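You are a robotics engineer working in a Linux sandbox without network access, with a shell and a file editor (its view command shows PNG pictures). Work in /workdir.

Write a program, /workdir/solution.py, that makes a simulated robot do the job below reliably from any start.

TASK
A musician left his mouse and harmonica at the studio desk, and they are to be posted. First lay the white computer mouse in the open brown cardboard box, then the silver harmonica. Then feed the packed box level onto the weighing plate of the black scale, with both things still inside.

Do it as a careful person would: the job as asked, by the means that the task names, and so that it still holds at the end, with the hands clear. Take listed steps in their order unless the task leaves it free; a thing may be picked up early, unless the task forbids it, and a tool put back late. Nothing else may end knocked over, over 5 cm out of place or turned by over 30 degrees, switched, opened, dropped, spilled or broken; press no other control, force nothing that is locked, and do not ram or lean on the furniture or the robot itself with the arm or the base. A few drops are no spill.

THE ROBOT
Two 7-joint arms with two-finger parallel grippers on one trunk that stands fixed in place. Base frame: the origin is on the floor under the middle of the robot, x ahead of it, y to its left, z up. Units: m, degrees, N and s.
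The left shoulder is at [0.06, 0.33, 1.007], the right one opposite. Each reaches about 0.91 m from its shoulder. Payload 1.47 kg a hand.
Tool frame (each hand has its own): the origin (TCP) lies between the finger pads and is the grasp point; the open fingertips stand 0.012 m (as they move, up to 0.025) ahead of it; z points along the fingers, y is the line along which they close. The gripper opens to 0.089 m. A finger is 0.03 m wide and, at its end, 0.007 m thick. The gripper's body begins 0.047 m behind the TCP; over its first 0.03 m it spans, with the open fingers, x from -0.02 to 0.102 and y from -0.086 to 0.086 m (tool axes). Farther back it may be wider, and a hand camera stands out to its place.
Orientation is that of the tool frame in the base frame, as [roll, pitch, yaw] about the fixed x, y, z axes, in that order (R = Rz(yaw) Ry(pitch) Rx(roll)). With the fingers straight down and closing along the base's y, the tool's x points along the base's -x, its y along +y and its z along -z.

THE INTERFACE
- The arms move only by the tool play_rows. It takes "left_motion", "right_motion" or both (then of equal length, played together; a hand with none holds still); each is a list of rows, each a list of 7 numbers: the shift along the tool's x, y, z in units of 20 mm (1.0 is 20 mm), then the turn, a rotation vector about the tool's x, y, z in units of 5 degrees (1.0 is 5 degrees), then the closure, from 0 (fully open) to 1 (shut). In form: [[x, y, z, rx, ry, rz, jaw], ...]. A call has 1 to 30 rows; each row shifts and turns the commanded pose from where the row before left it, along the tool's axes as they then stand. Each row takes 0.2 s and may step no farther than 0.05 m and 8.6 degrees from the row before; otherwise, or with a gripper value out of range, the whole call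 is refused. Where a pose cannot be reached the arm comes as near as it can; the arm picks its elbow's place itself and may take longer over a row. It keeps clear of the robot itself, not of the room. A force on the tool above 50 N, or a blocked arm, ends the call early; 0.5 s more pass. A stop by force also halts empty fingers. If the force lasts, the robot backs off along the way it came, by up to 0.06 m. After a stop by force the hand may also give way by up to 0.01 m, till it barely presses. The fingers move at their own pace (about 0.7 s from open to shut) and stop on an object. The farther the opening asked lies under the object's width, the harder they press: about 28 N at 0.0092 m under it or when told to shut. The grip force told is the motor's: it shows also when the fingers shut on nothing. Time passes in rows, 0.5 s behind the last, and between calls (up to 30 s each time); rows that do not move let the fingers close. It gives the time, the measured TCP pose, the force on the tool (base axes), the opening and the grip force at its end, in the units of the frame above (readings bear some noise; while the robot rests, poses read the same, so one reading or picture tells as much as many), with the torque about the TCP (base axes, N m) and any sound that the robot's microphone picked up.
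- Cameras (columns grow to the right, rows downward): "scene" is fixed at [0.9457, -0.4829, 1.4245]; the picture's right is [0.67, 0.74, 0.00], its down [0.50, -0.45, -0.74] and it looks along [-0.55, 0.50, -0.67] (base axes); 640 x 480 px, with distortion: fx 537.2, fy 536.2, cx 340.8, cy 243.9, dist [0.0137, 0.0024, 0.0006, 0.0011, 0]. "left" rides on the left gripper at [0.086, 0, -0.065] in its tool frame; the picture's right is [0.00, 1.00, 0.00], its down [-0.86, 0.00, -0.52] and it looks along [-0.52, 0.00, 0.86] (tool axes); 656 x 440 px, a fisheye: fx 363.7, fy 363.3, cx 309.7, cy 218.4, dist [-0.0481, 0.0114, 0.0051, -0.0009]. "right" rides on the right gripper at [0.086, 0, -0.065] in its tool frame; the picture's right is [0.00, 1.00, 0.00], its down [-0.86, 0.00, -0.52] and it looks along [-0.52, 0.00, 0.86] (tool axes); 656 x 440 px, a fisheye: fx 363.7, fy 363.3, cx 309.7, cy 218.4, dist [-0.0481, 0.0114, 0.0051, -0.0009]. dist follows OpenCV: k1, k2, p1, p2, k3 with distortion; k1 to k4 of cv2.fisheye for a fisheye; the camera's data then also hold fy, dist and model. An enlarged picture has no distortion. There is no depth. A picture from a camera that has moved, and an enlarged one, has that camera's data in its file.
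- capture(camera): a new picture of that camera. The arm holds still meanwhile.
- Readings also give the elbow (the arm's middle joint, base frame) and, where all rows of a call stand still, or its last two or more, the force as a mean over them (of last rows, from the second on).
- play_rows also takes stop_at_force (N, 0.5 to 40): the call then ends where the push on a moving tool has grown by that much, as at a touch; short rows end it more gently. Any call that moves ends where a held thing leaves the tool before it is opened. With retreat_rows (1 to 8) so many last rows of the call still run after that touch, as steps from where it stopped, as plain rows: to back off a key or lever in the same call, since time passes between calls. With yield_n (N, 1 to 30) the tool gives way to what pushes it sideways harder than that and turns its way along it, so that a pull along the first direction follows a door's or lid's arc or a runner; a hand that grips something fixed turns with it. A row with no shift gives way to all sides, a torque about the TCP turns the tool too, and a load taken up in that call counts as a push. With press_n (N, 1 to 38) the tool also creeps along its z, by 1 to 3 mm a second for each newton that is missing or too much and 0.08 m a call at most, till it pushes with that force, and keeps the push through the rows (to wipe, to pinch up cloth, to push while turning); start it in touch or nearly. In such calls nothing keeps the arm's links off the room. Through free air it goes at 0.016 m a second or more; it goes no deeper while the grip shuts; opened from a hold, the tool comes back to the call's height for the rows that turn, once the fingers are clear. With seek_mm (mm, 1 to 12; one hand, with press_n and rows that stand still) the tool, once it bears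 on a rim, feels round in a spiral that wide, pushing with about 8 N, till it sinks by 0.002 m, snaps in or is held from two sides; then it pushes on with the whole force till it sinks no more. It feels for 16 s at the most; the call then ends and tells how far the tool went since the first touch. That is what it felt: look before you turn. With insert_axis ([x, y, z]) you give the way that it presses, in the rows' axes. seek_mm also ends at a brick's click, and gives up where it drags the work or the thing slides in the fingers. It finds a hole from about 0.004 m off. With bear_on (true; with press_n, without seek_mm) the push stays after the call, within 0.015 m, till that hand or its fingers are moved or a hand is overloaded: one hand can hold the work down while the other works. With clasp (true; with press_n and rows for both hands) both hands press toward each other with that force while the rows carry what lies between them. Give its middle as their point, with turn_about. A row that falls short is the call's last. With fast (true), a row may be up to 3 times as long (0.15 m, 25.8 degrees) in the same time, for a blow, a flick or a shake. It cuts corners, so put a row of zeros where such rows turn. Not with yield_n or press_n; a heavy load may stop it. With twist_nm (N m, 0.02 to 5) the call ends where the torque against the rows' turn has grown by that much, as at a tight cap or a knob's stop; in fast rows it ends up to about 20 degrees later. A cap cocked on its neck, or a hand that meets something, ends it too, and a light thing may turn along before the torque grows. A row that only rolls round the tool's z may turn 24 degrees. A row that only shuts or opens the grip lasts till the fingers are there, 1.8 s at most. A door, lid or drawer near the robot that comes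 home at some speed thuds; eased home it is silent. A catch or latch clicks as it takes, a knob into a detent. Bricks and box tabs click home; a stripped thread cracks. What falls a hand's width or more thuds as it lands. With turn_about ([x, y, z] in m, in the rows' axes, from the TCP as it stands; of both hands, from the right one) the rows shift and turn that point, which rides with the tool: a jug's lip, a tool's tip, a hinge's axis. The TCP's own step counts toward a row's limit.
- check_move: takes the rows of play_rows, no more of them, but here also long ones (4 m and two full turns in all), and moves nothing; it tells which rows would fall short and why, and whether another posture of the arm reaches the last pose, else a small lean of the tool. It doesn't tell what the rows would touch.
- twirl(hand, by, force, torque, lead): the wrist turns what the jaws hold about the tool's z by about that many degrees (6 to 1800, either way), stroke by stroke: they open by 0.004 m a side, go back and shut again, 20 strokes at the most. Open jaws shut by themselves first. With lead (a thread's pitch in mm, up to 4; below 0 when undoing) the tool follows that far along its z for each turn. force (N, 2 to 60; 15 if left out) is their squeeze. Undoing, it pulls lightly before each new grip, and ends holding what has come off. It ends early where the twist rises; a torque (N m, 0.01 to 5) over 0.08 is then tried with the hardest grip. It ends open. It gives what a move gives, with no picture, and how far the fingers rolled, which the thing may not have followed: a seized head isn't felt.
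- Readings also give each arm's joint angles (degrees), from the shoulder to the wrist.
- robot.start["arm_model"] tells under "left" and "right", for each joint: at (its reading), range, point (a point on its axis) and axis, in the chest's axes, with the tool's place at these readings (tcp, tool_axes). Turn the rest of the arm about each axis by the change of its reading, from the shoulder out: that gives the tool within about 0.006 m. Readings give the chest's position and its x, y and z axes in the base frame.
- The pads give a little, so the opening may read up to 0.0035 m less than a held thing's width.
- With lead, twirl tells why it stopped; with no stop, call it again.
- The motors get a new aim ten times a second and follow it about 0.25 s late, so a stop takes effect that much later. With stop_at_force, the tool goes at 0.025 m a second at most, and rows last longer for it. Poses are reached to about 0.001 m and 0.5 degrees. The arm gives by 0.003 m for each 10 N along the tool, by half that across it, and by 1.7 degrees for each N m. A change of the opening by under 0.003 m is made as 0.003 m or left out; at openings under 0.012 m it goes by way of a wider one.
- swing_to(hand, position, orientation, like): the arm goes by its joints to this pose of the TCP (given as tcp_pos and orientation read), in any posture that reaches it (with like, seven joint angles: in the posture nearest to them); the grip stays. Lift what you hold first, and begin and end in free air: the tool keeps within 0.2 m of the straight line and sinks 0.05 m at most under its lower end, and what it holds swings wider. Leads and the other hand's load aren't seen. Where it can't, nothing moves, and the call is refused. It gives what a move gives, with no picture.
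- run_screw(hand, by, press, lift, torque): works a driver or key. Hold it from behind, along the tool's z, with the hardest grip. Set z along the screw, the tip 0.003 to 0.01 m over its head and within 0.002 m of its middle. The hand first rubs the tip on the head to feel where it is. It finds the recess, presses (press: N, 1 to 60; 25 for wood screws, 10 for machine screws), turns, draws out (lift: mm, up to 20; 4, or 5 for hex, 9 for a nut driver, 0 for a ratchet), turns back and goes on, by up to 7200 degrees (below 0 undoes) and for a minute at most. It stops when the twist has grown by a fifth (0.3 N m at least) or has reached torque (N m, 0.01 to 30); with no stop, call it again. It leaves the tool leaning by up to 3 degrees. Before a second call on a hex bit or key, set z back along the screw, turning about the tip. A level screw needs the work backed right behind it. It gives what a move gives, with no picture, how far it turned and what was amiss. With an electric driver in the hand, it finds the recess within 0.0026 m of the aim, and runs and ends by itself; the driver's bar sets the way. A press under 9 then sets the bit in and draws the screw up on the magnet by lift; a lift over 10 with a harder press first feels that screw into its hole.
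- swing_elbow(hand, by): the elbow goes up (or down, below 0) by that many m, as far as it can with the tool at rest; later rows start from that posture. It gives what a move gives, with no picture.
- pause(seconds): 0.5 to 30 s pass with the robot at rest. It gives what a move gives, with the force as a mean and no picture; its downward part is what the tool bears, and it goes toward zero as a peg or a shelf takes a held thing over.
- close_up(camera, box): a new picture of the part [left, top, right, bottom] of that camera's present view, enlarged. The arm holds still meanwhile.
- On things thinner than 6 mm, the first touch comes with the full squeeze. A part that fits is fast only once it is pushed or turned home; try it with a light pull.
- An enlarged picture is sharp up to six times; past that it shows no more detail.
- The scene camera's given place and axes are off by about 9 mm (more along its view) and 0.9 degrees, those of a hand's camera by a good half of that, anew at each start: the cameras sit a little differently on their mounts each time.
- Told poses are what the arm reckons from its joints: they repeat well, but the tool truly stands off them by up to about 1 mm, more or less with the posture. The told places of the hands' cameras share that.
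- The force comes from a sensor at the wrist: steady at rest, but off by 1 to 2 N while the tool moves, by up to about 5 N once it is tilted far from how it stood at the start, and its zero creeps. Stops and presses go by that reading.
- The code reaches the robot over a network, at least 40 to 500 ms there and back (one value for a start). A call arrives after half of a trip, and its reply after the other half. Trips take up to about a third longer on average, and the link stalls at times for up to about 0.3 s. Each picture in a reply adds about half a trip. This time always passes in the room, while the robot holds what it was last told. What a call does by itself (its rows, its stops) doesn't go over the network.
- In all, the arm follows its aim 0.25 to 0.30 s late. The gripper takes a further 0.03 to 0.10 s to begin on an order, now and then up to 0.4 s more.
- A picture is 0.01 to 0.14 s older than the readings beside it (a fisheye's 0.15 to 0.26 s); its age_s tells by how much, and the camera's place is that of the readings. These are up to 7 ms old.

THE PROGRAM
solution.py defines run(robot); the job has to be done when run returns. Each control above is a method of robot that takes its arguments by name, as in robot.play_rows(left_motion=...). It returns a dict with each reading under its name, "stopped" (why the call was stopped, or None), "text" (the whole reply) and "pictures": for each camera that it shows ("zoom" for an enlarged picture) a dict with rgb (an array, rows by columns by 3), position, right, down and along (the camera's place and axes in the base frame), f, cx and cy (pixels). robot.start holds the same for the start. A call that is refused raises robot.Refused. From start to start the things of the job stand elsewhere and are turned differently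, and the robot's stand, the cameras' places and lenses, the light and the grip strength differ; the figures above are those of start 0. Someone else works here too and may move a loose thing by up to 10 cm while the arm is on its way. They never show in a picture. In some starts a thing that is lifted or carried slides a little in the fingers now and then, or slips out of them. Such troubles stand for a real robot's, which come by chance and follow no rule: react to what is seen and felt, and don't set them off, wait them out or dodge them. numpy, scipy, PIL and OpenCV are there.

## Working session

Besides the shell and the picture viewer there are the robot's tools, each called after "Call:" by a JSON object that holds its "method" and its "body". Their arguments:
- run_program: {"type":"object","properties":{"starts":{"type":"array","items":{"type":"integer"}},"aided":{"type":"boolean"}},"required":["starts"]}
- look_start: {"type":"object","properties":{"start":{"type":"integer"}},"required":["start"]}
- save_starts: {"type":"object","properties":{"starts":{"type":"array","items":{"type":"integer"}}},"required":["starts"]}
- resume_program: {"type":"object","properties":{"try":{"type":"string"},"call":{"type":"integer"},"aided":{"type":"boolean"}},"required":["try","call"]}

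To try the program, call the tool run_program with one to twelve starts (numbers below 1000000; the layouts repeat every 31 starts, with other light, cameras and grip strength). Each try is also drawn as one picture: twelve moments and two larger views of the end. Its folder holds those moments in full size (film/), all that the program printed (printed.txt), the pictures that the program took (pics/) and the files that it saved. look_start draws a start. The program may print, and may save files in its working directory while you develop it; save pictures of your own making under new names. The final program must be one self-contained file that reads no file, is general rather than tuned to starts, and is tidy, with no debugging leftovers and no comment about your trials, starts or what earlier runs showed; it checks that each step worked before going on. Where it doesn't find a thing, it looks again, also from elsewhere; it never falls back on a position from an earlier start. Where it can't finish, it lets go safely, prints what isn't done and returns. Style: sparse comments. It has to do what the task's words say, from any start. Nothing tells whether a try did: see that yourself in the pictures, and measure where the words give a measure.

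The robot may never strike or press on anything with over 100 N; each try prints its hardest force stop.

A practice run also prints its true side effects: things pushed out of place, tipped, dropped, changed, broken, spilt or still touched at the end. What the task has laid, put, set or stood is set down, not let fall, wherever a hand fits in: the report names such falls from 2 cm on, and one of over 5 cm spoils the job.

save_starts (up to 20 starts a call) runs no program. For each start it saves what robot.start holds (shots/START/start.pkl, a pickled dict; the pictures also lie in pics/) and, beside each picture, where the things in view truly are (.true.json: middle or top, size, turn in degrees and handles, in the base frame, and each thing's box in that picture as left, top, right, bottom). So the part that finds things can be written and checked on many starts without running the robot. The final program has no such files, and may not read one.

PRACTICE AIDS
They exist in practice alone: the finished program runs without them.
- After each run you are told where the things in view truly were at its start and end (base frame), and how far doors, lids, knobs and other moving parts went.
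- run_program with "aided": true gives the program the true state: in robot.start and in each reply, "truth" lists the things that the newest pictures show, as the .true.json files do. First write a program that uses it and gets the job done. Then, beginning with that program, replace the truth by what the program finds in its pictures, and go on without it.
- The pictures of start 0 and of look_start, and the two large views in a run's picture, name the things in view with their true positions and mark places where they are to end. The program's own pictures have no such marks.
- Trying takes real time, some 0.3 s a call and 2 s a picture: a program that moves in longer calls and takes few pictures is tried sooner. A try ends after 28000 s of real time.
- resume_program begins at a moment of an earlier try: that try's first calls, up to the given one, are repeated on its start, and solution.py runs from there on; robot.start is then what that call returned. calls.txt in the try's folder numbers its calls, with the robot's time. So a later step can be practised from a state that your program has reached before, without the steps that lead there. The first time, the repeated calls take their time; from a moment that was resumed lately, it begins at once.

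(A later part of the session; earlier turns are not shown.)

```bash
cd /workdir && ls && wc -l src/*.py && cat build.sh && cat src/a_geom.py
```

```text
base.py
build.sh
cam.py
data.py
gm.py
mont.py
pics
runs
shots
solution.py
src
start0
summ.py
sweep.py
t1.py
t10.py
t11.py
t12.py
t13.py
t2.py
t3.py
t4.py
t5.py
t6.py
t7.py
t8.py
t9.py
v
  164 src/a_geom.py
  257 src/b_see.py
   70 src/c2_find.py
  334 src/c_plan.py
  107 src/d_hand.py
  292 src/e_job.py
   28 src/x_edge.py
   45 src/y_log.py
   20 src/z_aided.py
 1317 total
cd /workdir
cat src/a_geom.py src/b_see.py src/c_plan.py src/c2_find.py src/d_hand.py src/e_job.py "$@" > solution.py && python3 -c "import solution" && wc -l solution.py
"""Pack the mouse and the harmonica into the box, then set the box on the scale.

A pose is [x, y, z, yaw, lean_x, lean_y] in metres and degrees: a turn about the vertical,
then a lean (a level rotation vector). A thing's origin is the middle of its underside and
its x runs along its length. A hand's yaw points to its camera and is not wrapped.
"""
from contextlib import suppress
from copy import copy
from dataclasses import dataclass
from itertools import product
from operator import itemgetter

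import cv2
import numpy as np
from scipy.spatial.transform import Rotation

DESK = 0.76
HANDS = ("left", "right")
SIDE = {"left": 1, "right": -1}
FULL_OPEN = 0.089
FINGERS_DOWN = np.diag([1.0, -1.0, -1.0])

# Length, width, height and corner radius.
SIZE = {
    "mouse": (0.103, 0.059, 0.026, 0.022),
    "harmonica": (0.088, 0.025, 0.018, 0.002),
    "box": (0.19, 0.15, 0.04, 0.0),
    "scale": (0.22, 0.17, 0.018, 0.018),
}
ITEMS = ("mouse", "harmonica")
CARD = 0.003
# In the scale's frame, whose x points away from its display.
PLATE = (0.018, 0.0, 0.018)
DISPLAY = (-0.083, 0.0, 0.018)
TARE_BUTTON = (-0.086, -0.055, 0.0)


class Setback(Exception):
    """A step did not work out; the job goes on from a fresh look."""


def wrap(angle, period=360.0):
    return (angle + period / 2) % period - period / 2


def pose_at(point, yaw=0.0, lean=(0.0, 0.0)):
    return np.array([*point, yaw, *lean], float)


def shifted(pose, by):
    return pose + np.r_[by, 0.0, 0.0, 0.0]


def axes(pose):
    zero = np.zeros_like(pose[..., 3])
    lean = Rotation.from_rotvec(np.stack([pose[..., 4], pose[..., 5], zero], -1), degrees=True)
    turn = Rotation.from_rotvec(np.stack([zero, zero, pose[..., 3]], -1), degrees=True)
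    return (lean * turn).as_matrix()


def to_world(pose, points):
    points = np.asarray(points, float)
    origin = pose[..., None, :3] if points.ndim == 2 else pose[..., :3]
    return points @ np.swapaxes(axes(pose), -1, -2) + origin


def to_local(pose, points):
    return (points - pose[:3]) @ axes(pose)


def pose_from(point, matrix, near_yaw):
    up = matrix[:, 2]
    hinge = np.array([-up[1], up[0], 0.0])
    sine = np.linalg.norm(hinge)
    lean = hinge * np.degrees(np.arctan2(sine, up[2])) / max(sine, 1e-12)
    ahead = Rotation.from_rotvec(-lean, degrees=True).apply(matrix[:, 0])
    yaw = np.degrees(np.arctan2(ahead[1], ahead[0]))
    return pose_at(point, near_yaw + wrap(yaw - near_yaw), lean[:2])


def compose(frame, local):
    return pose_from(to_world(frame, local[:3]), axes(frame) @ axes(local), frame[3] + local[3])


def relative(frame, pose):
    return pose_from(to_local(frame, pose[:3]), axes(frame).T @ axes(pose), pose[3] - frame[3])


def inverse(pose):
    return relative(pose, np.zeros(6))


def gap(a, b):
    return float(np.linalg.norm(a[:2] - b[:2]))


def tilt(pose):
    return float(np.hypot(pose[4], pose[5]))


def outline(length, width, radius, count, z=0.0):
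    """Evenly spaced points round a rounded rectangle, and their outward normals."""
    turn = np.radians(np.add.outer([0, 90, 180, 270], np.linspace(0, 90, 7)))
    signs = np.array([[1, 1], [-1, 1], [-1, -1], [1, -1]])
    centres = signs * [length / 2 - radius, width / 2 - radius]
    normals = np.stack([np.cos(turn), np.sin(turn)], -1)
    path = np.dstack([centres[:, None] + radius * normals, normals]).reshape(-1, 4)
    path = np.vstack([path, path[:1]])
    run = np.r_[0, np.cumsum(np.linalg.norm(np.diff(path[:, :2], axis=0), axis=1) + 1e-9)]
    stops = (np.arange(count) + 0.5) / count * run[-1]
    x, y, nx, ny = (np.interp(stops, run, column) for column in path.T)
    return np.c_[x, y, np.full(count, z)], np.c_[nx, ny, np.zeros(count)]


def lattice(half_x, half_y, nx, ny, z=0.0):
    xs, ys = np.linspace(-half_x, half_x, nx), np.linspace(-half_y, half_y, ny)
    return np.array([(x, y, z) for x in xs for y in ys])


def body_points(name):
    length, width, height, radius = SIZE[name]
    count = int((length + width) / 0.003)
    rings = [outline(length, width, radius, count, z)[0] for z in (0.0, height)]
    return np.vstack(rings + [lattice(length / 3, width / 3, 7, 5)])


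def tip_ahead(opening):
    """How far the fingertips stand ahead of the TCP; they advance as the jaws close."""
    return np.sqrt(0.055 ** 2 - (opening / 2 - 0.009) ** 2) - 0.030


def loft(sections, step):
    """Surface points of a solid given by its sections (z, x0, x1, y0, y1)."""
    points = []
    for a, b in zip(np.array(sections[:-1]), np.array(sections[1:])):
        for z, x0, x1, y0, y1 in np.linspace(a, b, int(np.abs(a - b).max() / step) + 2):
            xs = np.linspace(x0, x1, int((x1 - x0) / step) + 2)
            ys = np.linspace(y0, y1, int((y1 - y0) / step) + 2)
            points += [*product(xs, (y0, y1), [z]), *product((x0, x1), ys[1:-1], [z])]
    return np.array(points) @ FINGERS_DOWN


def finger_parts(opening):
    t, y = tip_ahead(opening), opening / 2
    pad = [(t, -0.016, 0.016, y, y + 0.007), (t - 0.024, -0.016, 0.016, y, y + 0.01),
           (t - 0.04, -0.016, 0.016, y, y + 0.02)]
    link = [(t - 0.036, -0.012, 0.012, y, y + 0.02),
            (t - 0.06, -0.009, 0.009, y + 0.01, y + 0.042),
            (t - 0.07, -0.009, 0.009, y + 0.01, y + 0.042), (-0.095, -0.009, 0.009, 0.03, 0.05)]
    parts = [loft(pad, 0.006), loft(link, 0.01)]
    return parts + [part * [1, -1, 1] for part in parts]


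PALM = loft([(-0.047, -0.02, 0.02, -0.045, 0.045), (-0.09, -0.03, 0.03, -0.054, 0.054),
             (-0.16, -0.041, 0.041, -0.056, 0.056), (-0.27, -0.04, 0.04, -0.04, 0.04)], 0.02)
BACK_BLOCK = loft([(-0.075, -0.063, -0.03, -0.018, 0.018),
                   (-0.125, -0.063, -0.03, -0.018, 0.018)], 0.015)
CAMERA_MOUNT = loft([(-0.054, 0.092, 0.098, -0.015, 0.015), (-0.075, 0.072, 0.113, -0.015, 0.015),
                     (-0.095, 0.065, 0.1, -0.015, 0.015), (-0.13, 0.035, 0.05, -0.008, 0.008)],
                    0.015)


def hand_points(opening):
    return np.vstack([*finger_parts(opening), PALM, BACK_BLOCK, CAMERA_MOUNT])
```

```bash
cd /workdir && cat src/b_see.py
```

```text
# ---------------------------------------------------------------- seeing

class View:
    """A hand camera's picture as colour layers, NaN where the view is blocked."""

    def __init__(self, picture, mount_shift=0.0):
        self.picture = picture
        self.position = np.asarray(picture["position"], float) + mount_shift
        self.frame = np.array([picture[k] for k in ("right", "down", "along")], float)
        smooth = cv2.GaussianBlur(np.asarray(picture["rgb"], np.float32), (0, 0), 0.8)
        red, green, blue = cv2.split(np.log(smooth + 8))
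        warm = red - blue
        wood = (warm > 0.45) & (red > 4.2)
        light = red - (np.median(red[wood]) if wood.any() else 5.0)
        self.layers = {
            "light": light,
            "warm": warm,
            "hue": red - 1.55 * green + 0.55 * blue,
            "rim": 2 * green - red,
            "dull": np.max([warm, -2 * warm - 0.3, np.minimum(-1.5 * light - 0.8, 0.75)], 0
                           ).clip(None, 1.0),
            "comb": light + warm,
        }

    def pixels(self, points):
        p = self.picture
        x, y, z = np.moveaxis((points - self.position) @ self.frame.T, -1, 0)
        radius = np.hypot(x, y) + 1e-9
        angle = np.minimum(np.arctan2(radius, z), 1.5)
        bent = angle * np.polyval([*p["dist"][3::-1], 1.0], angle ** 2) / radius
        return np.stack([p["cx"] + p["f"] * bent * x, p["cy"] + p["fy"] * bent * y], -1)

    def hiding(self, solids):
        """The same view without the pixels that these convex point sets cover."""
        mask = np.zeros(self.layers["light"].shape, np.uint8)
        for points in solids:
            cv2.fillConvexPoly(mask, cv2.convexHull(np.int32(self.pixels(points))), 1)
        hidden = cv2.dilate(mask, np.ones((9, 9), np.uint8)) > 0
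        other = copy(self)
        other.layers = {k: np.where(hidden, np.float32("nan"), v) for k, v in self.layers.items()}
        return other

    def sample(self, layer, points):
        where = np.float32(self.pixels(points))
        return cv2.remap(self.layers[layer], where, None, cv2.INTER_LINEAR, borderValue=np.nan)


def step_up(value, scale):
    return np.tanh(value / scale)


# Each model lists its tests as (weight, votes); votes run from -1 to 1, one row per probe.

def box_model(at, fine):
    rim, out = outline(0.187, 0.147, 0.0, 96 if fine else 32, SIZE["box"][2])
    top = at("rim", rim)
    inner, outer = (step_up(top - at("rim", rim + d * out), 0.12) for d in (-0.005, 0.005))
    inside = at("hue", rim - 0.012 * out)
    return [(1.0, inner), (1.0, outer), (1.0, np.minimum(inner, outer)),
            (0.7, step_up(at("hue", rim + 0.03 * out) - inside, 0.04)),
            (0.5, step_up(at("warm", rim) - 0.3, 0.1))]


def scale_model(at, fine):
    edge, out = outline(*SIZE["scale"][:2], SIZE["scale"][3], 64 if fine else 24, 0.016)
    within = at("light", edge - 0.005 * out)
    display = lattice(0.008, 0.025, 2, 4) + DISPLAY
    return [(2.0, step_up(at("light", edge + 0.005 * out) - within - 0.15, 0.7)),
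            (1.0, step_up(-0.6 - at("light", edge - 0.012 * out), 0.2)),
            (1.0, step_up(0.4 - at("dull", display), 0.15))]


def pale_thing(at, edge, out, middle, span, contrast):
    tests = [(1.0, step_up(0.42 - at("dull", middle), 0.12)),
             (0.5, step_up(0.12 - np.abs(at("hue", middle)), 0.05))]
    for d in span:
        outer, inner = edge + d * out, edge - d * out
        rise = step_up(np.maximum(at("dull", outer) - at("dull", inner) - 0.03,
                                  0.5 * (at("light", inner) - at("light", outer)) - 0.1), contrast)
        opposite = np.roll(rise, len(rise) // 2, 0)
        tests += [(1.2 / len(span), rise), (1.2 / len(span), np.minimum(rise, opposite))]
    return tests


def mouse_model(at, fine):
    edge, out = outline(0.102, 0.058, 0.022, 48 if fine else 20, 0.012)
    middle = lattice(0.035, 0.015, 4, 3, 0.02)
    tests = pale_thing(at, edge, out, middle, (0.003, 0.007) if fine else (0.007,), 0.12)
    return tests + [(0.5, step_up(at("light", middle) + 0.25, 0.2))]


def harmonica_model(at, fine):
    edge, out = outline(0.076, 0.022, 0.002, 40 if fine else 18, 0.016)
    middle = lattice(0.03, 0.006, 5, 2, 0.018)
    tests = pale_thing(at, edge, out, middle, (0.003, 0.006) if fine else (0.006,), 0.25)
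    comb, cover = (at("dull", lattice(x, 0.004, 2, 2, 0.016)) for x in (0.043, 0.032))
    return tests + [(1.0, step_up((comb - cover).min(0, keepdims=True) - 0.1, 0.2))]


def upturned_model(at, fine):
    """The harmonica on a long edge: the rims of its covers, with the wooden comb at both ends."""
    def rows(layer, length, count, ys, z=0.024):
        return np.array([at(layer, lattice(length, 0, count, 1, z) + (0, y, 0)) for y in ys])

    count = 8 if fine else 4
    rims = rows("dull", 0.033, count, (-0.007, 0.007))
    beside = rows("dull", 0.033, count, (-0.014, 0.014))
    around = rows("dull", 0.033, count, (-0.028, 0.028))
    silver = rims.min(0)
    beyond = rows("dull", 0.046, 2, (-0.007, 0, 0.007)).min(0)
    comb = rows("comb", 0.0405, 2, (0,))[0]
    return [(1.5, step_up(around.min(0) - silver - 0.08, 0.15)),
            (0.5, step_up(beside.max(0) - silver - 0.08, 0.15)),
            (0.5, step_up(around - rims + 0.05, 0.15).mean(0)),
            (1.5, step_up((beyond - silver[[0, -1]]).min(0, keepdims=True) - 0.05, 0.15)),
            (1.0, step_up(comb - rows("comb", 0.034, 2, (0,))[0], 0.2)),
            (1.0, step_up(comb - rows("comb", 0.0405, 2, (-0.008, 0.008)).max(0), 0.15)),
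            (0.5, step_up(comb - rows("comb", 0.049, 2, (0,))[0], 0.15))]


def fingertips_model(at, fine):
    inner, outer = np.array([(0.014, 0.0445, -0.0115), (0.014, 0.0525, -0.0115)])
    tests = []
    for a, b, out in ((inner, outer, (0, 0, -1)), (inner, inner - (0.026, 0, 0), (0, -0.7, -0.7)),
                      (outer, outer + (0, 0, 0.018), (0, 1, 0))):
        edge = np.linspace(a, b, 8)[1:-1]
        for d in (0.0007, 0.002, 0.004):
            off, on = (np.vstack([side, side * (1, -1, 1)])
                       for side in (edge + d * np.array(out), edge - d * np.array(out)))
            tests.append((1.0, step_up(at("light", off) - at("light", on), 0.9)))
    return tests


# The model, the yaws to scan and the height at which its outline lies.
MODELS = {
    "box": (box_model, np.arange(0, 180, 3), 0.04),
    "scale": (scale_model, np.arange(0, 360, 6), 0.016),
    "mouse": (mouse_model, np.arange(0, 180, 10), 0.014),
    "harmonica": (harmonica_model, np.arange(0, 180, 7.5), 0.017),
    "upturned": (upturned_model, np.arange(0, 180, 4), 0.024),
    "fingertips": (fingertips_model, (), 0.0),
}


def tally(tests):
    """The weighted mean vote, with unseen probes counting nothing, and the share seen."""
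    total = sum(weight for weight, _ in tests)
    score = sum(weight * np.nansum(votes, 0) / len(votes) for weight, votes in tests)
    seen = sum(weight * np.isfinite(votes).mean(0) for weight, votes in tests)
    return score / total, seen / total


def desk_map(area, cell, z):
    xs, ys = np.arange(*area[:2], cell), np.arange(*area[2:], cell)
    return np.stack(np.broadcast_arrays(xs[:, None], ys, z), -1)


def scan(name, view, area, z, count):
    """The likeliest places of a thing that stands at height z with its middle in the area."""
    model, yaws, height = MODELS[name]
    cell = 0.003
    pad = int((0.16 if name in ("box", "scale") else 0.08) / cell)
    grid = desk_map(np.add(area, pad * cell * np.array([-1, 1, -1, 1])), cell, z + height)
    layers = {k: view.sample(k, grid) for k in view.layers}
    stride = 2 if name == "scale" else 1
    places = grid[pad:-pad:stride, pad:-pad:stride]
    rows, columns = np.subtract(grid.shape[:2], 2 * pad)
    scores = []
    for yaw in yaws:
        def at(layer, points):
            offsets = np.rint(to_world(pose_at((0, 0, 0), yaw), points)[:, :2] / cell) + pad
            return np.array([layers[layer][i:i + rows:stride, j:j + columns:stride]
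                             for i, j in offsets.astype(int)])
        scores.append(tally(model(at, False))[0])
    best, turn = np.max(scores, 0), np.argmax(scores, 0)
    found = []
    for _ in range(count):
        peak = np.unravel_index(best.argmax(), best.shape)
        found.append(pose_at((*places[peak][:2], z), yaws[turn[peak]]))
        best[np.linalg.norm(places - places[peak], axis=-1) < 0.025] = -1
    return found


def rate(name, view, poses):
    """How well each pose explains the view, and how much of the thing it shows."""
    frames, origins = np.swapaxes(axes(poses), 1, 2), poses[:, None, :3]
    return np.array(tally(MODELS[name][0](
        lambda layer, points: view.sample(layer, points @ frames + origins).T, True)))


@dataclass
class Sighting:
    pose: np.ndarray
    score: float
    seen: float

    @property
    def quality(self):
        return self.score / max(self.seen, 0.45)


def propped(poses):
    """Leaning poses of the box, each with its lowest corner on the desk."""
    poses = poses.copy()
    poses[:, 2] = DESK + np.abs(axes(poses)[:, 2, :2]) @ SIZE["box"][:2] / 2
    return poses


def refine(name, view, pose, spread=(0.004, 0.004, 0, 4, 0, 0), rounds=7, settle=np.copy):
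    """Fit a pose to the view by the cross-entropy method."""
    noise = np.random.default_rng(0).standard_normal((rounds, 120, 6))
    shape = np.diag(np.array(spread, float))
    for draws in noise:
        poses = settle(pose + np.vstack([draws, -draws]) @ shape)
        score, seen = rate(name, view, poses)
        elite = poses[np.argsort(-score / np.maximum(seen, 0.3))[:24]]
        values, vectors = np.linalg.eigh(0.7 * np.cov((elite - pose).T) + 0.15 * shape.T @ shape)
        pose, shape = elite.mean(0), (vectors * np.sqrt(values.clip(0))).T
    return Sighting(pose, *rate(name, view, pose[None])[:, 0])


def mount_offset(picture, hand_pose):
    """How far the camera truly sits from its told place, from where the open fingertips show."""
    tips = refine("fingertips", View(picture), hand_pose, (0.006, 0.006, 0.006, 0, 0, 0), 9)
    return -to_local(hand_pose, tips.pose[:3]) if tips.quality > 0.55 else None


def find_back(views):
    """The x of the equipment along the desk's back: the longest line from wood to black."""
    grid = desk_map((0.4, 1.1, -0.7, 0.8), 0.002, DESK)
    edges = []
    for view in views:
        light, warm = view.sample("light", grid), view.sample("warm", grid)
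        wood, black = (light > -0.7) & (warm > 0.5), light < -0.9
        edges.append(np.nan_to_num(light[:-4] - light[4:]).clip(0, 1.5) * wood[:-4] * black[4:])
    run = np.cumsum(cv2.blur(np.max(edges, 0), (1, 7)), axis=1) * 0.002
    # The best 0.26 m of each line is left out, as one loose thing may account for it.
    length = run[:, -1] - (run[:, 130:] - run[:, :-130]).max(1)
    return grid[2 + length.argmax(), 0, 0], length.max()


def find_clutter(views, back, known):
    """Footprints (x0, x1, y0, y1) of the large black things that stand before the desk's back."""
    cell = 0.004
    grid = desk_map((back - 0.34, back - 0.05, -0.7, 0.7), cell, DESK + 0.015)
    light, warm = (np.array([view.sample(k, grid) for view in views]) for k in ("light", "warm"))
    pale = (light > -0.2) | ((light > -0.9) & (warm > 0.5))
    black = ~pale.any(0) & np.isfinite(light).any(0)
    for name, pose in known.items():
        local = np.abs(to_local(pose, grid)[..., :2])
        black &= (local > np.divide(SIZE[name][:2], 2) + 0.012).any(-1)
    black = cv2.morphologyEx(np.uint8(black), cv2.MORPH_OPEN, np.ones((7, 7), np.uint8))
    return [(grid[top, 0, 0], back, grid[0, left, 1], grid[0, left + wide - 1, 1])
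            for left, top, wide, _, area in cv2.connectedComponentsWithStats(black)[2][1:]
            if area * cell ** 2 > 0.003]
```

```bash
cd /workdir && cat src/c_plan.py
```

```text
# ---------------------------------------------------------------- planning

OPENING = {"mouse": 0.078, "harmonica": 0.042, "box": 0.024}
HELD_WIDTH = {"mouse": 0.059, "harmonica": 0.025, "box": CARD}
SQUEEZE = {"mouse": 0.046, "harmonica": 0.008, "box": 0.0}
GRIPPED_WIDTH = {"mouse": (0.051, 0.066), "harmonica": (0.014, 0.032), "box": (0.001, 0.008)}
FLOOR_GAP = {"mouse": 0.007, "harmonica": 0.004, "box": 0.009}
CARRY_HEIGHT = {"mouse": DESK + 0.053, "harmonica": DESK + 0.053, "box": DESK + 0.04}
HAND_POINTS = {name: hand_points(opening) for name, opening in OPENING.items()}
SHUT_HAND = hand_points(0.0)
OPEN_HAND = hand_points(FULL_OPEN)
BODY_POINTS = {name: body_points(name) for name in OPENING}
TRAVEL_HEIGHT = 0.98
HOVER = 0.09
LONGEST_STRETCH = 0.636
LEAST_ROOM = 0.003
first = itemgetter(0)


def from_shoulder(side, point):
    return point - (0.06, 0.33 * SIDE[side], 1.007)


def bearing(side, pose):
    x, y, _ = from_shoulder(side, pose[:3])
    return np.degrees(np.arctan2(y, x))


def unwound(side, pose):
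    """The same pose with the yaw that twists the wrist least."""
    ahead = bearing(side, pose)
    return pose_at(pose[:3], ahead + wrap(pose[3] - ahead), pose[4:])


def stretch(side, pose):
    """The distance from the shoulder to the wrist."""
    up = axes(pose)[:, 2]
    arm = from_shoulder(side, pose[:3] + 0.247 * up)
    return np.hypot(arm @ up, np.linalg.norm(np.cross(arm, up)) - 0.076)


def raised(side, pose, height):
    """The pose brought up to a height, and drawn in if the arm would not reach it there."""
    pose = shifted(pose, (0, 0, max(height - pose[2], 0)))
    inward = -from_shoulder(side, pose[:3]) * (1, 1, 0)
    for _ in range(40):
        if stretch(side, pose) > LONGEST_STRETCH:
            pose = shifted(pose, 0.004 * inward / np.linalg.norm(inward))
    return pose


def approach(side, grasp):
    """The way down to a grasp from the height of travel."""
    hover = raised(side, grasp, grasp[2] + HOVER)
    return [raised(side, grasp, TRAVEL_HEIGHT), hover, shifted(grasp, (0, 0, 0.04)), grasp]


def strain(side, pose):
    reach, twist = stretch(side, pose), abs(pose[3] - bearing(side, pose))
    if reach > LONGEST_STRETCH or twist > 172:
        return np.inf
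    return 25 * max(reach - 0.6, 0) + max(twist - 140, 0) / 30


def crowding(free, ample=0.02):
    return np.inf if free < LEAST_ROOM else 5 * max(1 - free / ample, 0) ** 2


def along(waypoints, step, turn):
    """Poses that lead through the waypoints in steps no larger than these."""
    poses = [waypoints[0]]
    for a, b in zip(waypoints, waypoints[1:]):
        span = max(np.linalg.norm((b - a)[:3]) / step, np.linalg.norm((b - a)[3:]) / turn)
        poses += list(np.linspace(a, b, int(span) + 2)[1:])
    return np.array(poses)


def viewpoint(side, place, target):
    """The hand pose at a place from which its camera faces the target."""
    away = np.subtract(place, target)
    slant = np.degrees(np.arctan2(np.hypot(*away[:2]) + 0.086, away[2] + 0.065)) - 31
    upright = unwound(side, pose_at(place, np.degrees(np.arctan2(away[1], away[0]))))
    return compose(upright, pose_at((0, 0, 0), 0, (0, np.clip(slant, -10, 25))))


def grips(name):
    """Hand poses in the thing's frame, each with the cost of choosing it."""
    if name == "box":
        length, width = np.subtract(SIZE["box"][:2], CARD) / 2
        spots = [(u, s * width, 0, abs(u) * 20) for u in (-0.024, -0.012, 0, 0.012, 0.024)
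                 for s in (1, -1)]
        spots += [(s * length, v, 90, 1.5 + abs(v) * 20) for v in (-0.02, 0, 0.02)
                  for s in (1, -1)]
        leans = [(0, 0), (0, 12), (0, -12)]
    else:
        reach = (0.012,) if name == "mouse" else (0.012, 0.024)
        spots = [(u, 0, 0, abs(u) * 40) for u in (0, *reach, *np.negative(reach))]
        leans = list(product((0,) if name == "mouse" else (0, 12, -12), (0, 12, -12, 24, -24)))
    pads = np.vstack(finger_parts(HELD_WIDTH[name])[::2])
    options = []
    for (x, y, yaw, cost), flip, (roll, pitch) in product(spots, (0, 180), leans):
        turned = compose(pose_at((x, y, 0), yaw + flip), pose_at((0, 0, 0), 0, (roll, pitch)))
        tips = to_world(turned, (0, 0, -0.015)) - turned[:3]
        lift = FLOOR_GAP[name] - to_world(turned, pads)[:, 2].min()
        options.append((shifted(turned, (-tips[0], -tips[1], lift)),
                        cost + (pitch / 20) ** 2 + abs(roll) / 6))
    return options


GRIPS = {name: grips(name) for name in OPENING}


class Block:
    """An upright prism with rounded corners, as an obstacle."""

    def __init__(self, pose, length, width, height, radius=0.0):
        self.origin, self.frame = pose[:3], axes(pose)
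        self.core = np.array([length, width]) / 2 - radius
        self.height, self.radius = height, radius

    def distance(self, points):
        x, y, z = np.moveaxis((points - self.origin) @ self.frame, -1, 0)
        x, y, z = np.abs(x) - self.core[0], np.abs(y) - self.core[1], z - self.height
        side = np.hypot(x.clip(0), y.clip(0)) + np.maximum(x, y).clip(None, 0) - self.radius
        return np.hypot(side.clip(0), z.clip(0)) + np.maximum(side, z).clip(None, 0)


def room(points, blocks):
    return min(block.distance(points).min() for block in blocks)


def over(pose, name, frame, margin=0.0):
    """Whether a pose's origin lies within the outline of the named thing."""
    return bool(np.all(np.abs(to_local(frame, pose[:3])[:2])
                       < np.divide(SIZE[name][:2], 2) + margin))


@dataclass
class Hold:
    side: str
    grip: np.ndarray
    cost: float


@dataclass
class Carry:
    hold: Hold
    route: list
    end: np.ndarray


class Layout:
    """What is known of the desk, and the moves that fit into it."""

    def __init__(self):
        self.things = {}
        self.back = None
        self.clutter = []

    def fixtures(self):
        """The equipment along the back with its shelf and controls, and what stands before it."""
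        return [Block(pose_at((self.back + 0.49, 0, DESK)), 1.0, 4.0, 1.0)] + [
            Block(pose_at(((x0 + x1) / 2, (y0 + y1) / 2, DESK)), x1 - x0, y1 - y0 + 0.008, 0.165)
            for x0, x1, y0, y1 in self.clutter]

    def blocks(self, *without):
        found = self.fixtures()
        for name, pose in self.things.items():
            if name in without:
                continue
            if name != "box":
                found.append(Block(pose, *SIZE[name]))
                continue
            length, width, height, _ = SIZE["box"]
            for s in (0.5, -0.5):
                found += [Block(compose(pose, pose_at((s * (length - CARD), 0, 0))),
                                CARD, width, height),
                          Block(compose(pose, pose_at((0, s * (width - CARD), 0))),
                                length, CARD, height)]
        return found

    def resting(self, name, pose):
        """The pose brought down on whatever lies under its middle."""
        for base, height in (("box", CARD), ("scale", SIZE["scale"][2])):
            frame = self.things.get(base)
            if name not in (base, "scale") and frame is not None and over(pose, base, frame):
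                local = relative(frame, pose)
                return compose(frame, pose_at((*local[:2], height), local[3]))
        return pose_at((*pose[:2], DESK), pose[3])

    def in_box(self, name):
        if name not in self.things or "box" not in self.things:
            return False
        corners = to_local(self.things["box"], to_world(self.things[name], BODY_POINTS[name]))
        return bool(np.all(np.abs(corners[:, :2]) < np.divide(SIZE["box"][:2], 2) + 0.004))

    def move_box(self, pose):
        """Note the box's new pose; what lies in it goes along."""
        for name in self.load("box")[1:]:
            self.things[name] = compose(pose, relative(self.things["box"], self.things[name]))
        self.things["box"] = pose

    def box_on_plate(self):
        if "box" not in self.things or "scale" not in self.things:
            return False
        local = relative(self.things["scale"], self.things["box"])
        return (gap(local, np.array(PLATE)) < 0.016 and abs(wrap(local[3] - 90, 180)) < 15
                and tilt(local) < 3)

    def goals(self, name):
        """Where the thing is to go. The box lies across the scale, clear of its button."""
        if name == "box":
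            return [compose(self.things["scale"], pose_at(PLATE, yaw)) for yaw in (90, -90)]
        places = (0.028, -0.028) if name == "mouse" else (0.044, -0.044, 0.0)
        slots = [pose_at((u, 0, CARD), yaw) for u in places for yaw in (90, -90)]
        if name == "harmonica":
            slots += [pose_at((0, v, CARD), yaw) for v in (0.03, -0.03) for yaw in (0, 180)]
        blocks = self.blocks(name)
        poses = [compose(self.things["box"], slot) for slot in slots]
        return [pose for pose in poses if room(to_world(pose, BODY_POINTS[name]), blocks) > 0.005]

    def spots_around(self, name):
        """Free places at and near the thing's own, the nearest first."""
        pose, blocks = self.things[name], self.blocks(*self.load(name))
        turns = np.radians(np.arange(0, 360, 22.5))
        ring = np.c_[np.cos(turns), np.sin(turns), 0 * turns]
        spots = [pose] + [shifted(pose, r * way) for r in (0.025, 0.045, 0.07, 0.1) for way in ring]
        return [spot for spot in spots if spot[0] > self.back - 0.36
                and room(to_world(spot, BODY_POINTS[name]), blocks) > 0.004]

    def load(self, name):
        return (name, *filter(self.in_box, ITEMS)) if name == "box" else (name,)

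    def holds(self, name, pose):
        """The ways to take the thing at this pose, the best first."""
        blocks, found = self.blocks(name), []
        for grip, cost in GRIPS[name]:
            grasp = compose(pose, grip)
            efforts = {side: strain(side, unwound(side, grasp)) for side in HANDS}
            if min(efforts.values()) < np.inf:
                cost += crowding(room(to_world(grasp, HAND_POINTS[name]), blocks))
                found += [Hold(side, grip, cost + effort) for side, effort in efforts.items()]
        return sorted((hold for hold in found if hold.cost < np.inf), key=lambda hold: hold.cost)

    def deliveries(self, name, hold, start, goals):
        """The hand poses that set the thing down at these goals, each with its cost."""
        blocks = self.blocks(*self.load(name))
        for goal in goals:
            end = compose(goal, hold.grip)
            end[3] = start[3] + wrap(end[3] - start[3])
            cost = strain(hold.side, end) + abs(end[3] - start[3]) / 120 + 4 * gap(start, end)
            if cost < np.inf:
                cost += crowding(room(to_world(end, HAND_POINTS[name]), blocks))
            yield cost, end

    def carry_route(self, name, hold, start, end):
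        """The cost and the waypoints of a carry that passes low over everything."""
        blocks, held = self.blocks(*self.load(name)), inverse(hold.grip)
        body = to_world(held, BODY_POINTS[name])
        points = np.vstack([HAND_POINTS[name], body])
        best = (np.inf, None)
        for extra, corner, turned in product((0, 0.015, 0.035), (0.5, 0, 1), (0.5, 0, 1)):
            cost = 80 * extra + 0.1 * (corner != 0.5) + 0.1 * (turned != 0.5)
            if cost >= best[0]:
                continue
            height = CARRY_HEIGHT[name] + extra
            a, b = (shifted(pose, (0, 0, max(height - to_world(pose, body)[:, 2].min(), 0)))
                    for pose in (start, end))
            route = [a, a + (b - a) * (corner, 1 - corner, 0.5, turned, turned, turned), b]
            poses = along(route, 0.015, 6)
            if max(stretch(hold.side, pose) for pose in poses) < LONGEST_STRETCH + 0.008:
                cost += crowding(room(to_world(poses, points), blocks), 0.012)
                best = min(best, (cost, route), key=first)
        return best

    def plan_carry(self, name, options):
        """The cheapest of these (cost, hold, start, end) with its route, or None."""
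        least, best = np.inf, None
        for cost, hold, start, end in sorted(options, key=first)[:14]:
            if cost < least:
                extra, route = self.carry_route(name, hold, start, end)
                if cost + extra < least:
                    least, best = cost + extra, Carry(hold, route, end)
        return best

    def plan_transfer(self, name):
        """The best way to take the thing and bring it to its goal, or None."""
        pose, goals, blocks, options = self.things[name], self.goals(name), self.blocks(name), []
        for hold in self.holds(name, pose)[:24]:
            start = unwound(hold.side, compose(pose, hold.grip))
            way_in = along(approach(hold.side, start), 0.03, 6)
            if room(to_world(way_in, HAND_POINTS[name]), blocks) >= LEAST_ROOM:
                options += [(hold.cost + cost, hold, start, end)
                            for cost, end in self.deliveries(name, hold, start, goals)]
        return self.plan_carry(name, options)

    def plan_delivery(self, name, hold, start, goals):
        return self.plan_carry(name, [(cost, hold, start, end)
                                      for cost, end in self.deliveries(name, hold, start, goals)])

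    def plan_drag(self, name):
        """A hand pose on the thing's top and a shift that brings it into the open, or None."""
        pose, blocks, body = self.things[name], self.blocks(name), BODY_POINTS[name]
        tightest = min(room(to_world(pose, body), blocks), LEAST_ROOM) - 0.001
        options = []
        for spot in self.spots_around(name):
            if gap(spot, pose) > 0 and room(to_world(along([pose, spot], 0.01, 6), body),
                                            blocks) > tightest:
                options += [(hold.cost + 15 * gap(spot, pose), spot[:3] - pose[:3])
                            for hold in self.holds(name, spot)[:1]]
        for _, shift in sorted(options, key=first)[:6]:
            cost, side, touch = min(self.touches(name, shift), key=first)
            if cost < np.inf:
                return side, touch, shift
        return None

    def touches(self, name, shift):
        """Poses of a shut hand with its lowest tip on the thing's top, for a drag by this shift."""
        pose, blocks = self.things[name], self.blocks(name)
        for side, lean, yaw, u in product(HANDS, (0, 15, 25, 35), range(-165, 166, 15),
                                          (0, 0.02, -0.02)):
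            ahead = np.radians(bearing(side, pose))
            touch = pose_at((0, 0, 0), np.degrees(ahead) + yaw,
                            (lean * np.sin(ahead), -lean * np.cos(ahead)))
            points = to_world(touch, SHUT_HAND)
            tip = points[points[:, 2] < points[:, 2].min() + 0.001].mean(0)
            touch[:3] = to_world(pose, (u, 0, SIZE[name][2])) - tip
            ends = np.array([touch, shifted(touch, shift)])
            cost = max(strain(side, end) for end in ends) + (lean / 30) ** 2 + 30 * abs(u)
            if cost < np.inf:
                cost += crowding(room(to_world(ends, SHUT_HAND), blocks))
            yield cost, side, touch
```

```bash
cd /workdir && cat src/c2_find.py src/d_hand.py
```

```text
# ---------------------------------------------------------------- finding

# The quality of a sighting from which on it is trusted, and below which it is dismissed.
CONVINCING = {"box": 0.6, "scale": 0.6, "mouse": 0.78, "harmonica": 0.78}
PLAUSIBLE = {"box": 0.38, "scale": 0.4, "mouse": 0.6, "harmonica": 0.55}
NOTHING = Sighting(np.zeros(6), 0.0, 0.0)


class Finder:
    """Finds the things of a layout in pictures."""

    def __init__(self, layout):
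        self.layout = layout
        self.decoys = {name: [] for name in SIZE}
        self.handled = set()

    def models(self, name):
        return (name, "upturned") if name == "harmonica" and name in self.handled else (name,)

    def fit(self, name, model, view, pose):
        resting = self.layout.resting
        sighting = refine(model, view, resting(name, pose))
        if abs(resting(name, sighting.pose)[2] - sighting.pose[2]) > 0.002:
            sighting = refine(model, view, resting(name, sighting.pose))
        if name == "box" and name in self.handled:
            leaning = refine(model, view, pose, (0.007, 0.007, 0, 2, 5, 5), 12, propped)
            if tilt(leaning.pose) > 3 and leaning.quality > sighting.quality + 0.08:
                return leaning
        return sighting

    def merit(self, name, sighting):
        """The sighting's quality, less where the thing cannot be or has been mistaken before."""
        pose, layout = sighting.pose, self.layout
        decoys = list(self.decoys[name])
        if name == "harmonica" and "scale" in layout.things:
            decoys.append(to_world(layout.things["scale"], DISPLAY))
        blocked = room(pose[None, :3], layout.fixtures()) < -0.006
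        return sighting.quality - 0.3 * (blocked or any(gap(pose, d) < 0.015 for d in decoys))

    def search(self, name, views, area):
        """The best sighting in an area (x0, x1, y0, y1); a thing is presumed to stay put."""
        known, options = self.layout.things.get(name), [(0.0, NOTHING)]
        heights = (DESK, DESK + SIZE["scale"][2]) if "box" in self.handled else (DESK,)
        for view, model in product(views, self.models(name)):
            seeds = [] if known is None else [known]
            for z in heights[:2 if name == "box" else 1]:
                seeds += scan(model, view, area, z, 3 if name in ITEMS else 2)
            for seed in seeds:
                sighting = self.fit(name, model, view, seed)
                stayed = known is not None and gap(sighting.pose, known) < 0.012
                slant = gap(view.position, sighting.pose) / (view.position[2] - DESK)
                options.append((self.merit(name, sighting) + 0.06 * stayed - 0.06 * slant
                                + 0.1 * sighting.seen, sighting))
        return max(options, key=first)[1]

    def search_near(self, name, views):
        x, y = self.layout.things[name][:2]
        return self.search(name, views, (x - 0.13, x + 0.13, y - 0.13, y + 0.13))

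    def search_desk(self, name, views):
        things, back = self.layout.things, self.layout.back
        if name == "scale" and "box" in things:
            views = [view.hiding([to_world(things["box"], BODY_POINTS["box"])]) for view in views]
        if name in things:
            sighting = self.search_near(name, views)
            if self.merit(name, sighting) > CONVINCING[name]:
                return sighting
        return self.search(name, views, (back - 0.45, back, -0.6, 0.6))


# ---------------------------------------------------------------- moving

class Hand:
    """One arm with its gripper and camera. Both hands share the latest readings."""

    def __init__(self, robot, side, readings):
        self.robot, self.side, self.readings = robot, side, readings
        self.opening = FULL_OPEN
        self.brightest = 0
        self.mount = np.zeros(3)
        self.start_pose = self.pose
        self.view_of(robot.start["pictures"][side], self.start_pose)

    def read(self, quantity):
        return self.readings[f"{self.side}_{quantity}"]

    @property
    def pose(self):
        point = np.array(self.read("tcp_pos"), float)
        tool = Rotation.from_euler("xyz", self.read("orientation"), degrees=True).as_matrix()
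        yaw = bearing(self.side, point) + SIDE[self.side] * self.read("joint angles")[6]
        return pose_from(point, tool @ FINGERS_DOWN, yaw)

    def holds(self, name):
        least, most = GRIPPED_WIDTH[name]
        return self.opening < least and least < self.read("gripper_width") < most

    def play(self, poses, **options):
        """Follow the poses; the result tells why the arm stopped early, if it did."""
        tools = axes(poses) @ FINGERS_DOWN
        closure = 1 - self.opening / FULL_OPEN
        rows = [[*(shift @ a / 0.02), *(Rotation.from_matrix(a.T @ b).as_rotvec(degrees=True) / 5),
                 closure] for shift, a, b in zip(np.diff(poses[:, :3], axis=0), tools, tools[1:])]
        for part in np.array_split(rows, (len(rows) + 29) // 30):
            reply = self.robot.play_rows(**{f"{self.side}_motion": part.tolist()}, **options)
            self.readings.update(reply)
            if reply["stopped"]:
                return reply["stopped"]
        return None

    def move(self, *waypoints, step=0.04, turn=8.0, slack=0.005):
        stopped = self.play(along([self.pose, *waypoints], step, turn))
        miss = relative(waypoints[-1], self.pose)
        if stopped or np.linalg.norm(miss[:3]) > slack or np.linalg.norm(miss[3:]) > 600 * slack:
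            raise Setback(f"the {self.side} hand fell short: {stopped or 'out of reach'}")

    def feel(self, target, creep=0.0, force=4.0):
        """Go down until something is touched, creeping over the last stretch."""
        pose = self.pose
        near = shifted(target, (0, 0, np.clip(pose[2] - target[2], 0, creep)))
        poses = np.vstack([along([pose, near], 0.004, 3), along([near, target], 0.0015, 3)[1:]])
        return self.play(poses, stop_at_force=force)

    def carry(self, name, *waypoints):
        try:
            self.move(*waypoints, step=0.02, turn=5.0, slack=0.008)
        finally:
            self.check_hold(name)

    def lower(self, name, end, creep=0.018):
        """Set the held thing down by feel."""
        self.feel(shifted(end, (0, 0, -0.008)), creep)
        self.check_hold(name)

    def check_hold(self, name):
        if not self.holds(name):
            raise Setback(f"the {name} slipped out of the fingers")

    def wipe(self, shift):
        """Press down lightly and move along the desk."""
        pose = self.pose
        self.play(along([pose] * 4 + [shifted(pose, shift)], 0.005, 3), press_n=5,
                  insert_axis=(-axes(pose)[2] @ FINGERS_DOWN).tolist())

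    def grip(self, opening):
        self.opening = opening
        self.play(np.array([self.pose] * 2))

    def rise(self, height=TRAVEL_HEIGHT):
        pose = self.pose
        if pose[2] < height - 0.005:
            lifts = [raised(self.side, pose, min(z, height)) for z in (pose[2] + 0.04, height)]
            self.move(*lifts, slack=0.03)

    def travel(self, target, back):
        """Go over everything to a high pose, turning only well in front of the desk's back."""
        self.rise()
        ends = [shifted(pose, (min(back - 0.17 - pose[0], 0), 0, 0))
                for pose in (self.pose, target)]
        self.move(*ends, target, slack=0.03)

    def view_of(self, picture, pose):
        width = self.read("gripper_width")
        if width > FULL_OPEN - 0.002:
            self.brightest = np.maximum(self.brightest, picture["rgb"])
            offset = mount_offset({**picture, "rgb": self.brightest}, pose)
            self.mount = self.mount if offset is None else offset
        view = View(picture, axes(pose) @ self.mount)
        return view.hiding([to_world(pose, part) for part in finger_parts(width)])

    def view_of_start(self):
        return self.view_of(self.robot.start["pictures"][self.side], self.start_pose)

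    def look(self):
        return self.view_of(self.robot.capture(camera=self.side)["pictures"][self.side], self.pose)
```

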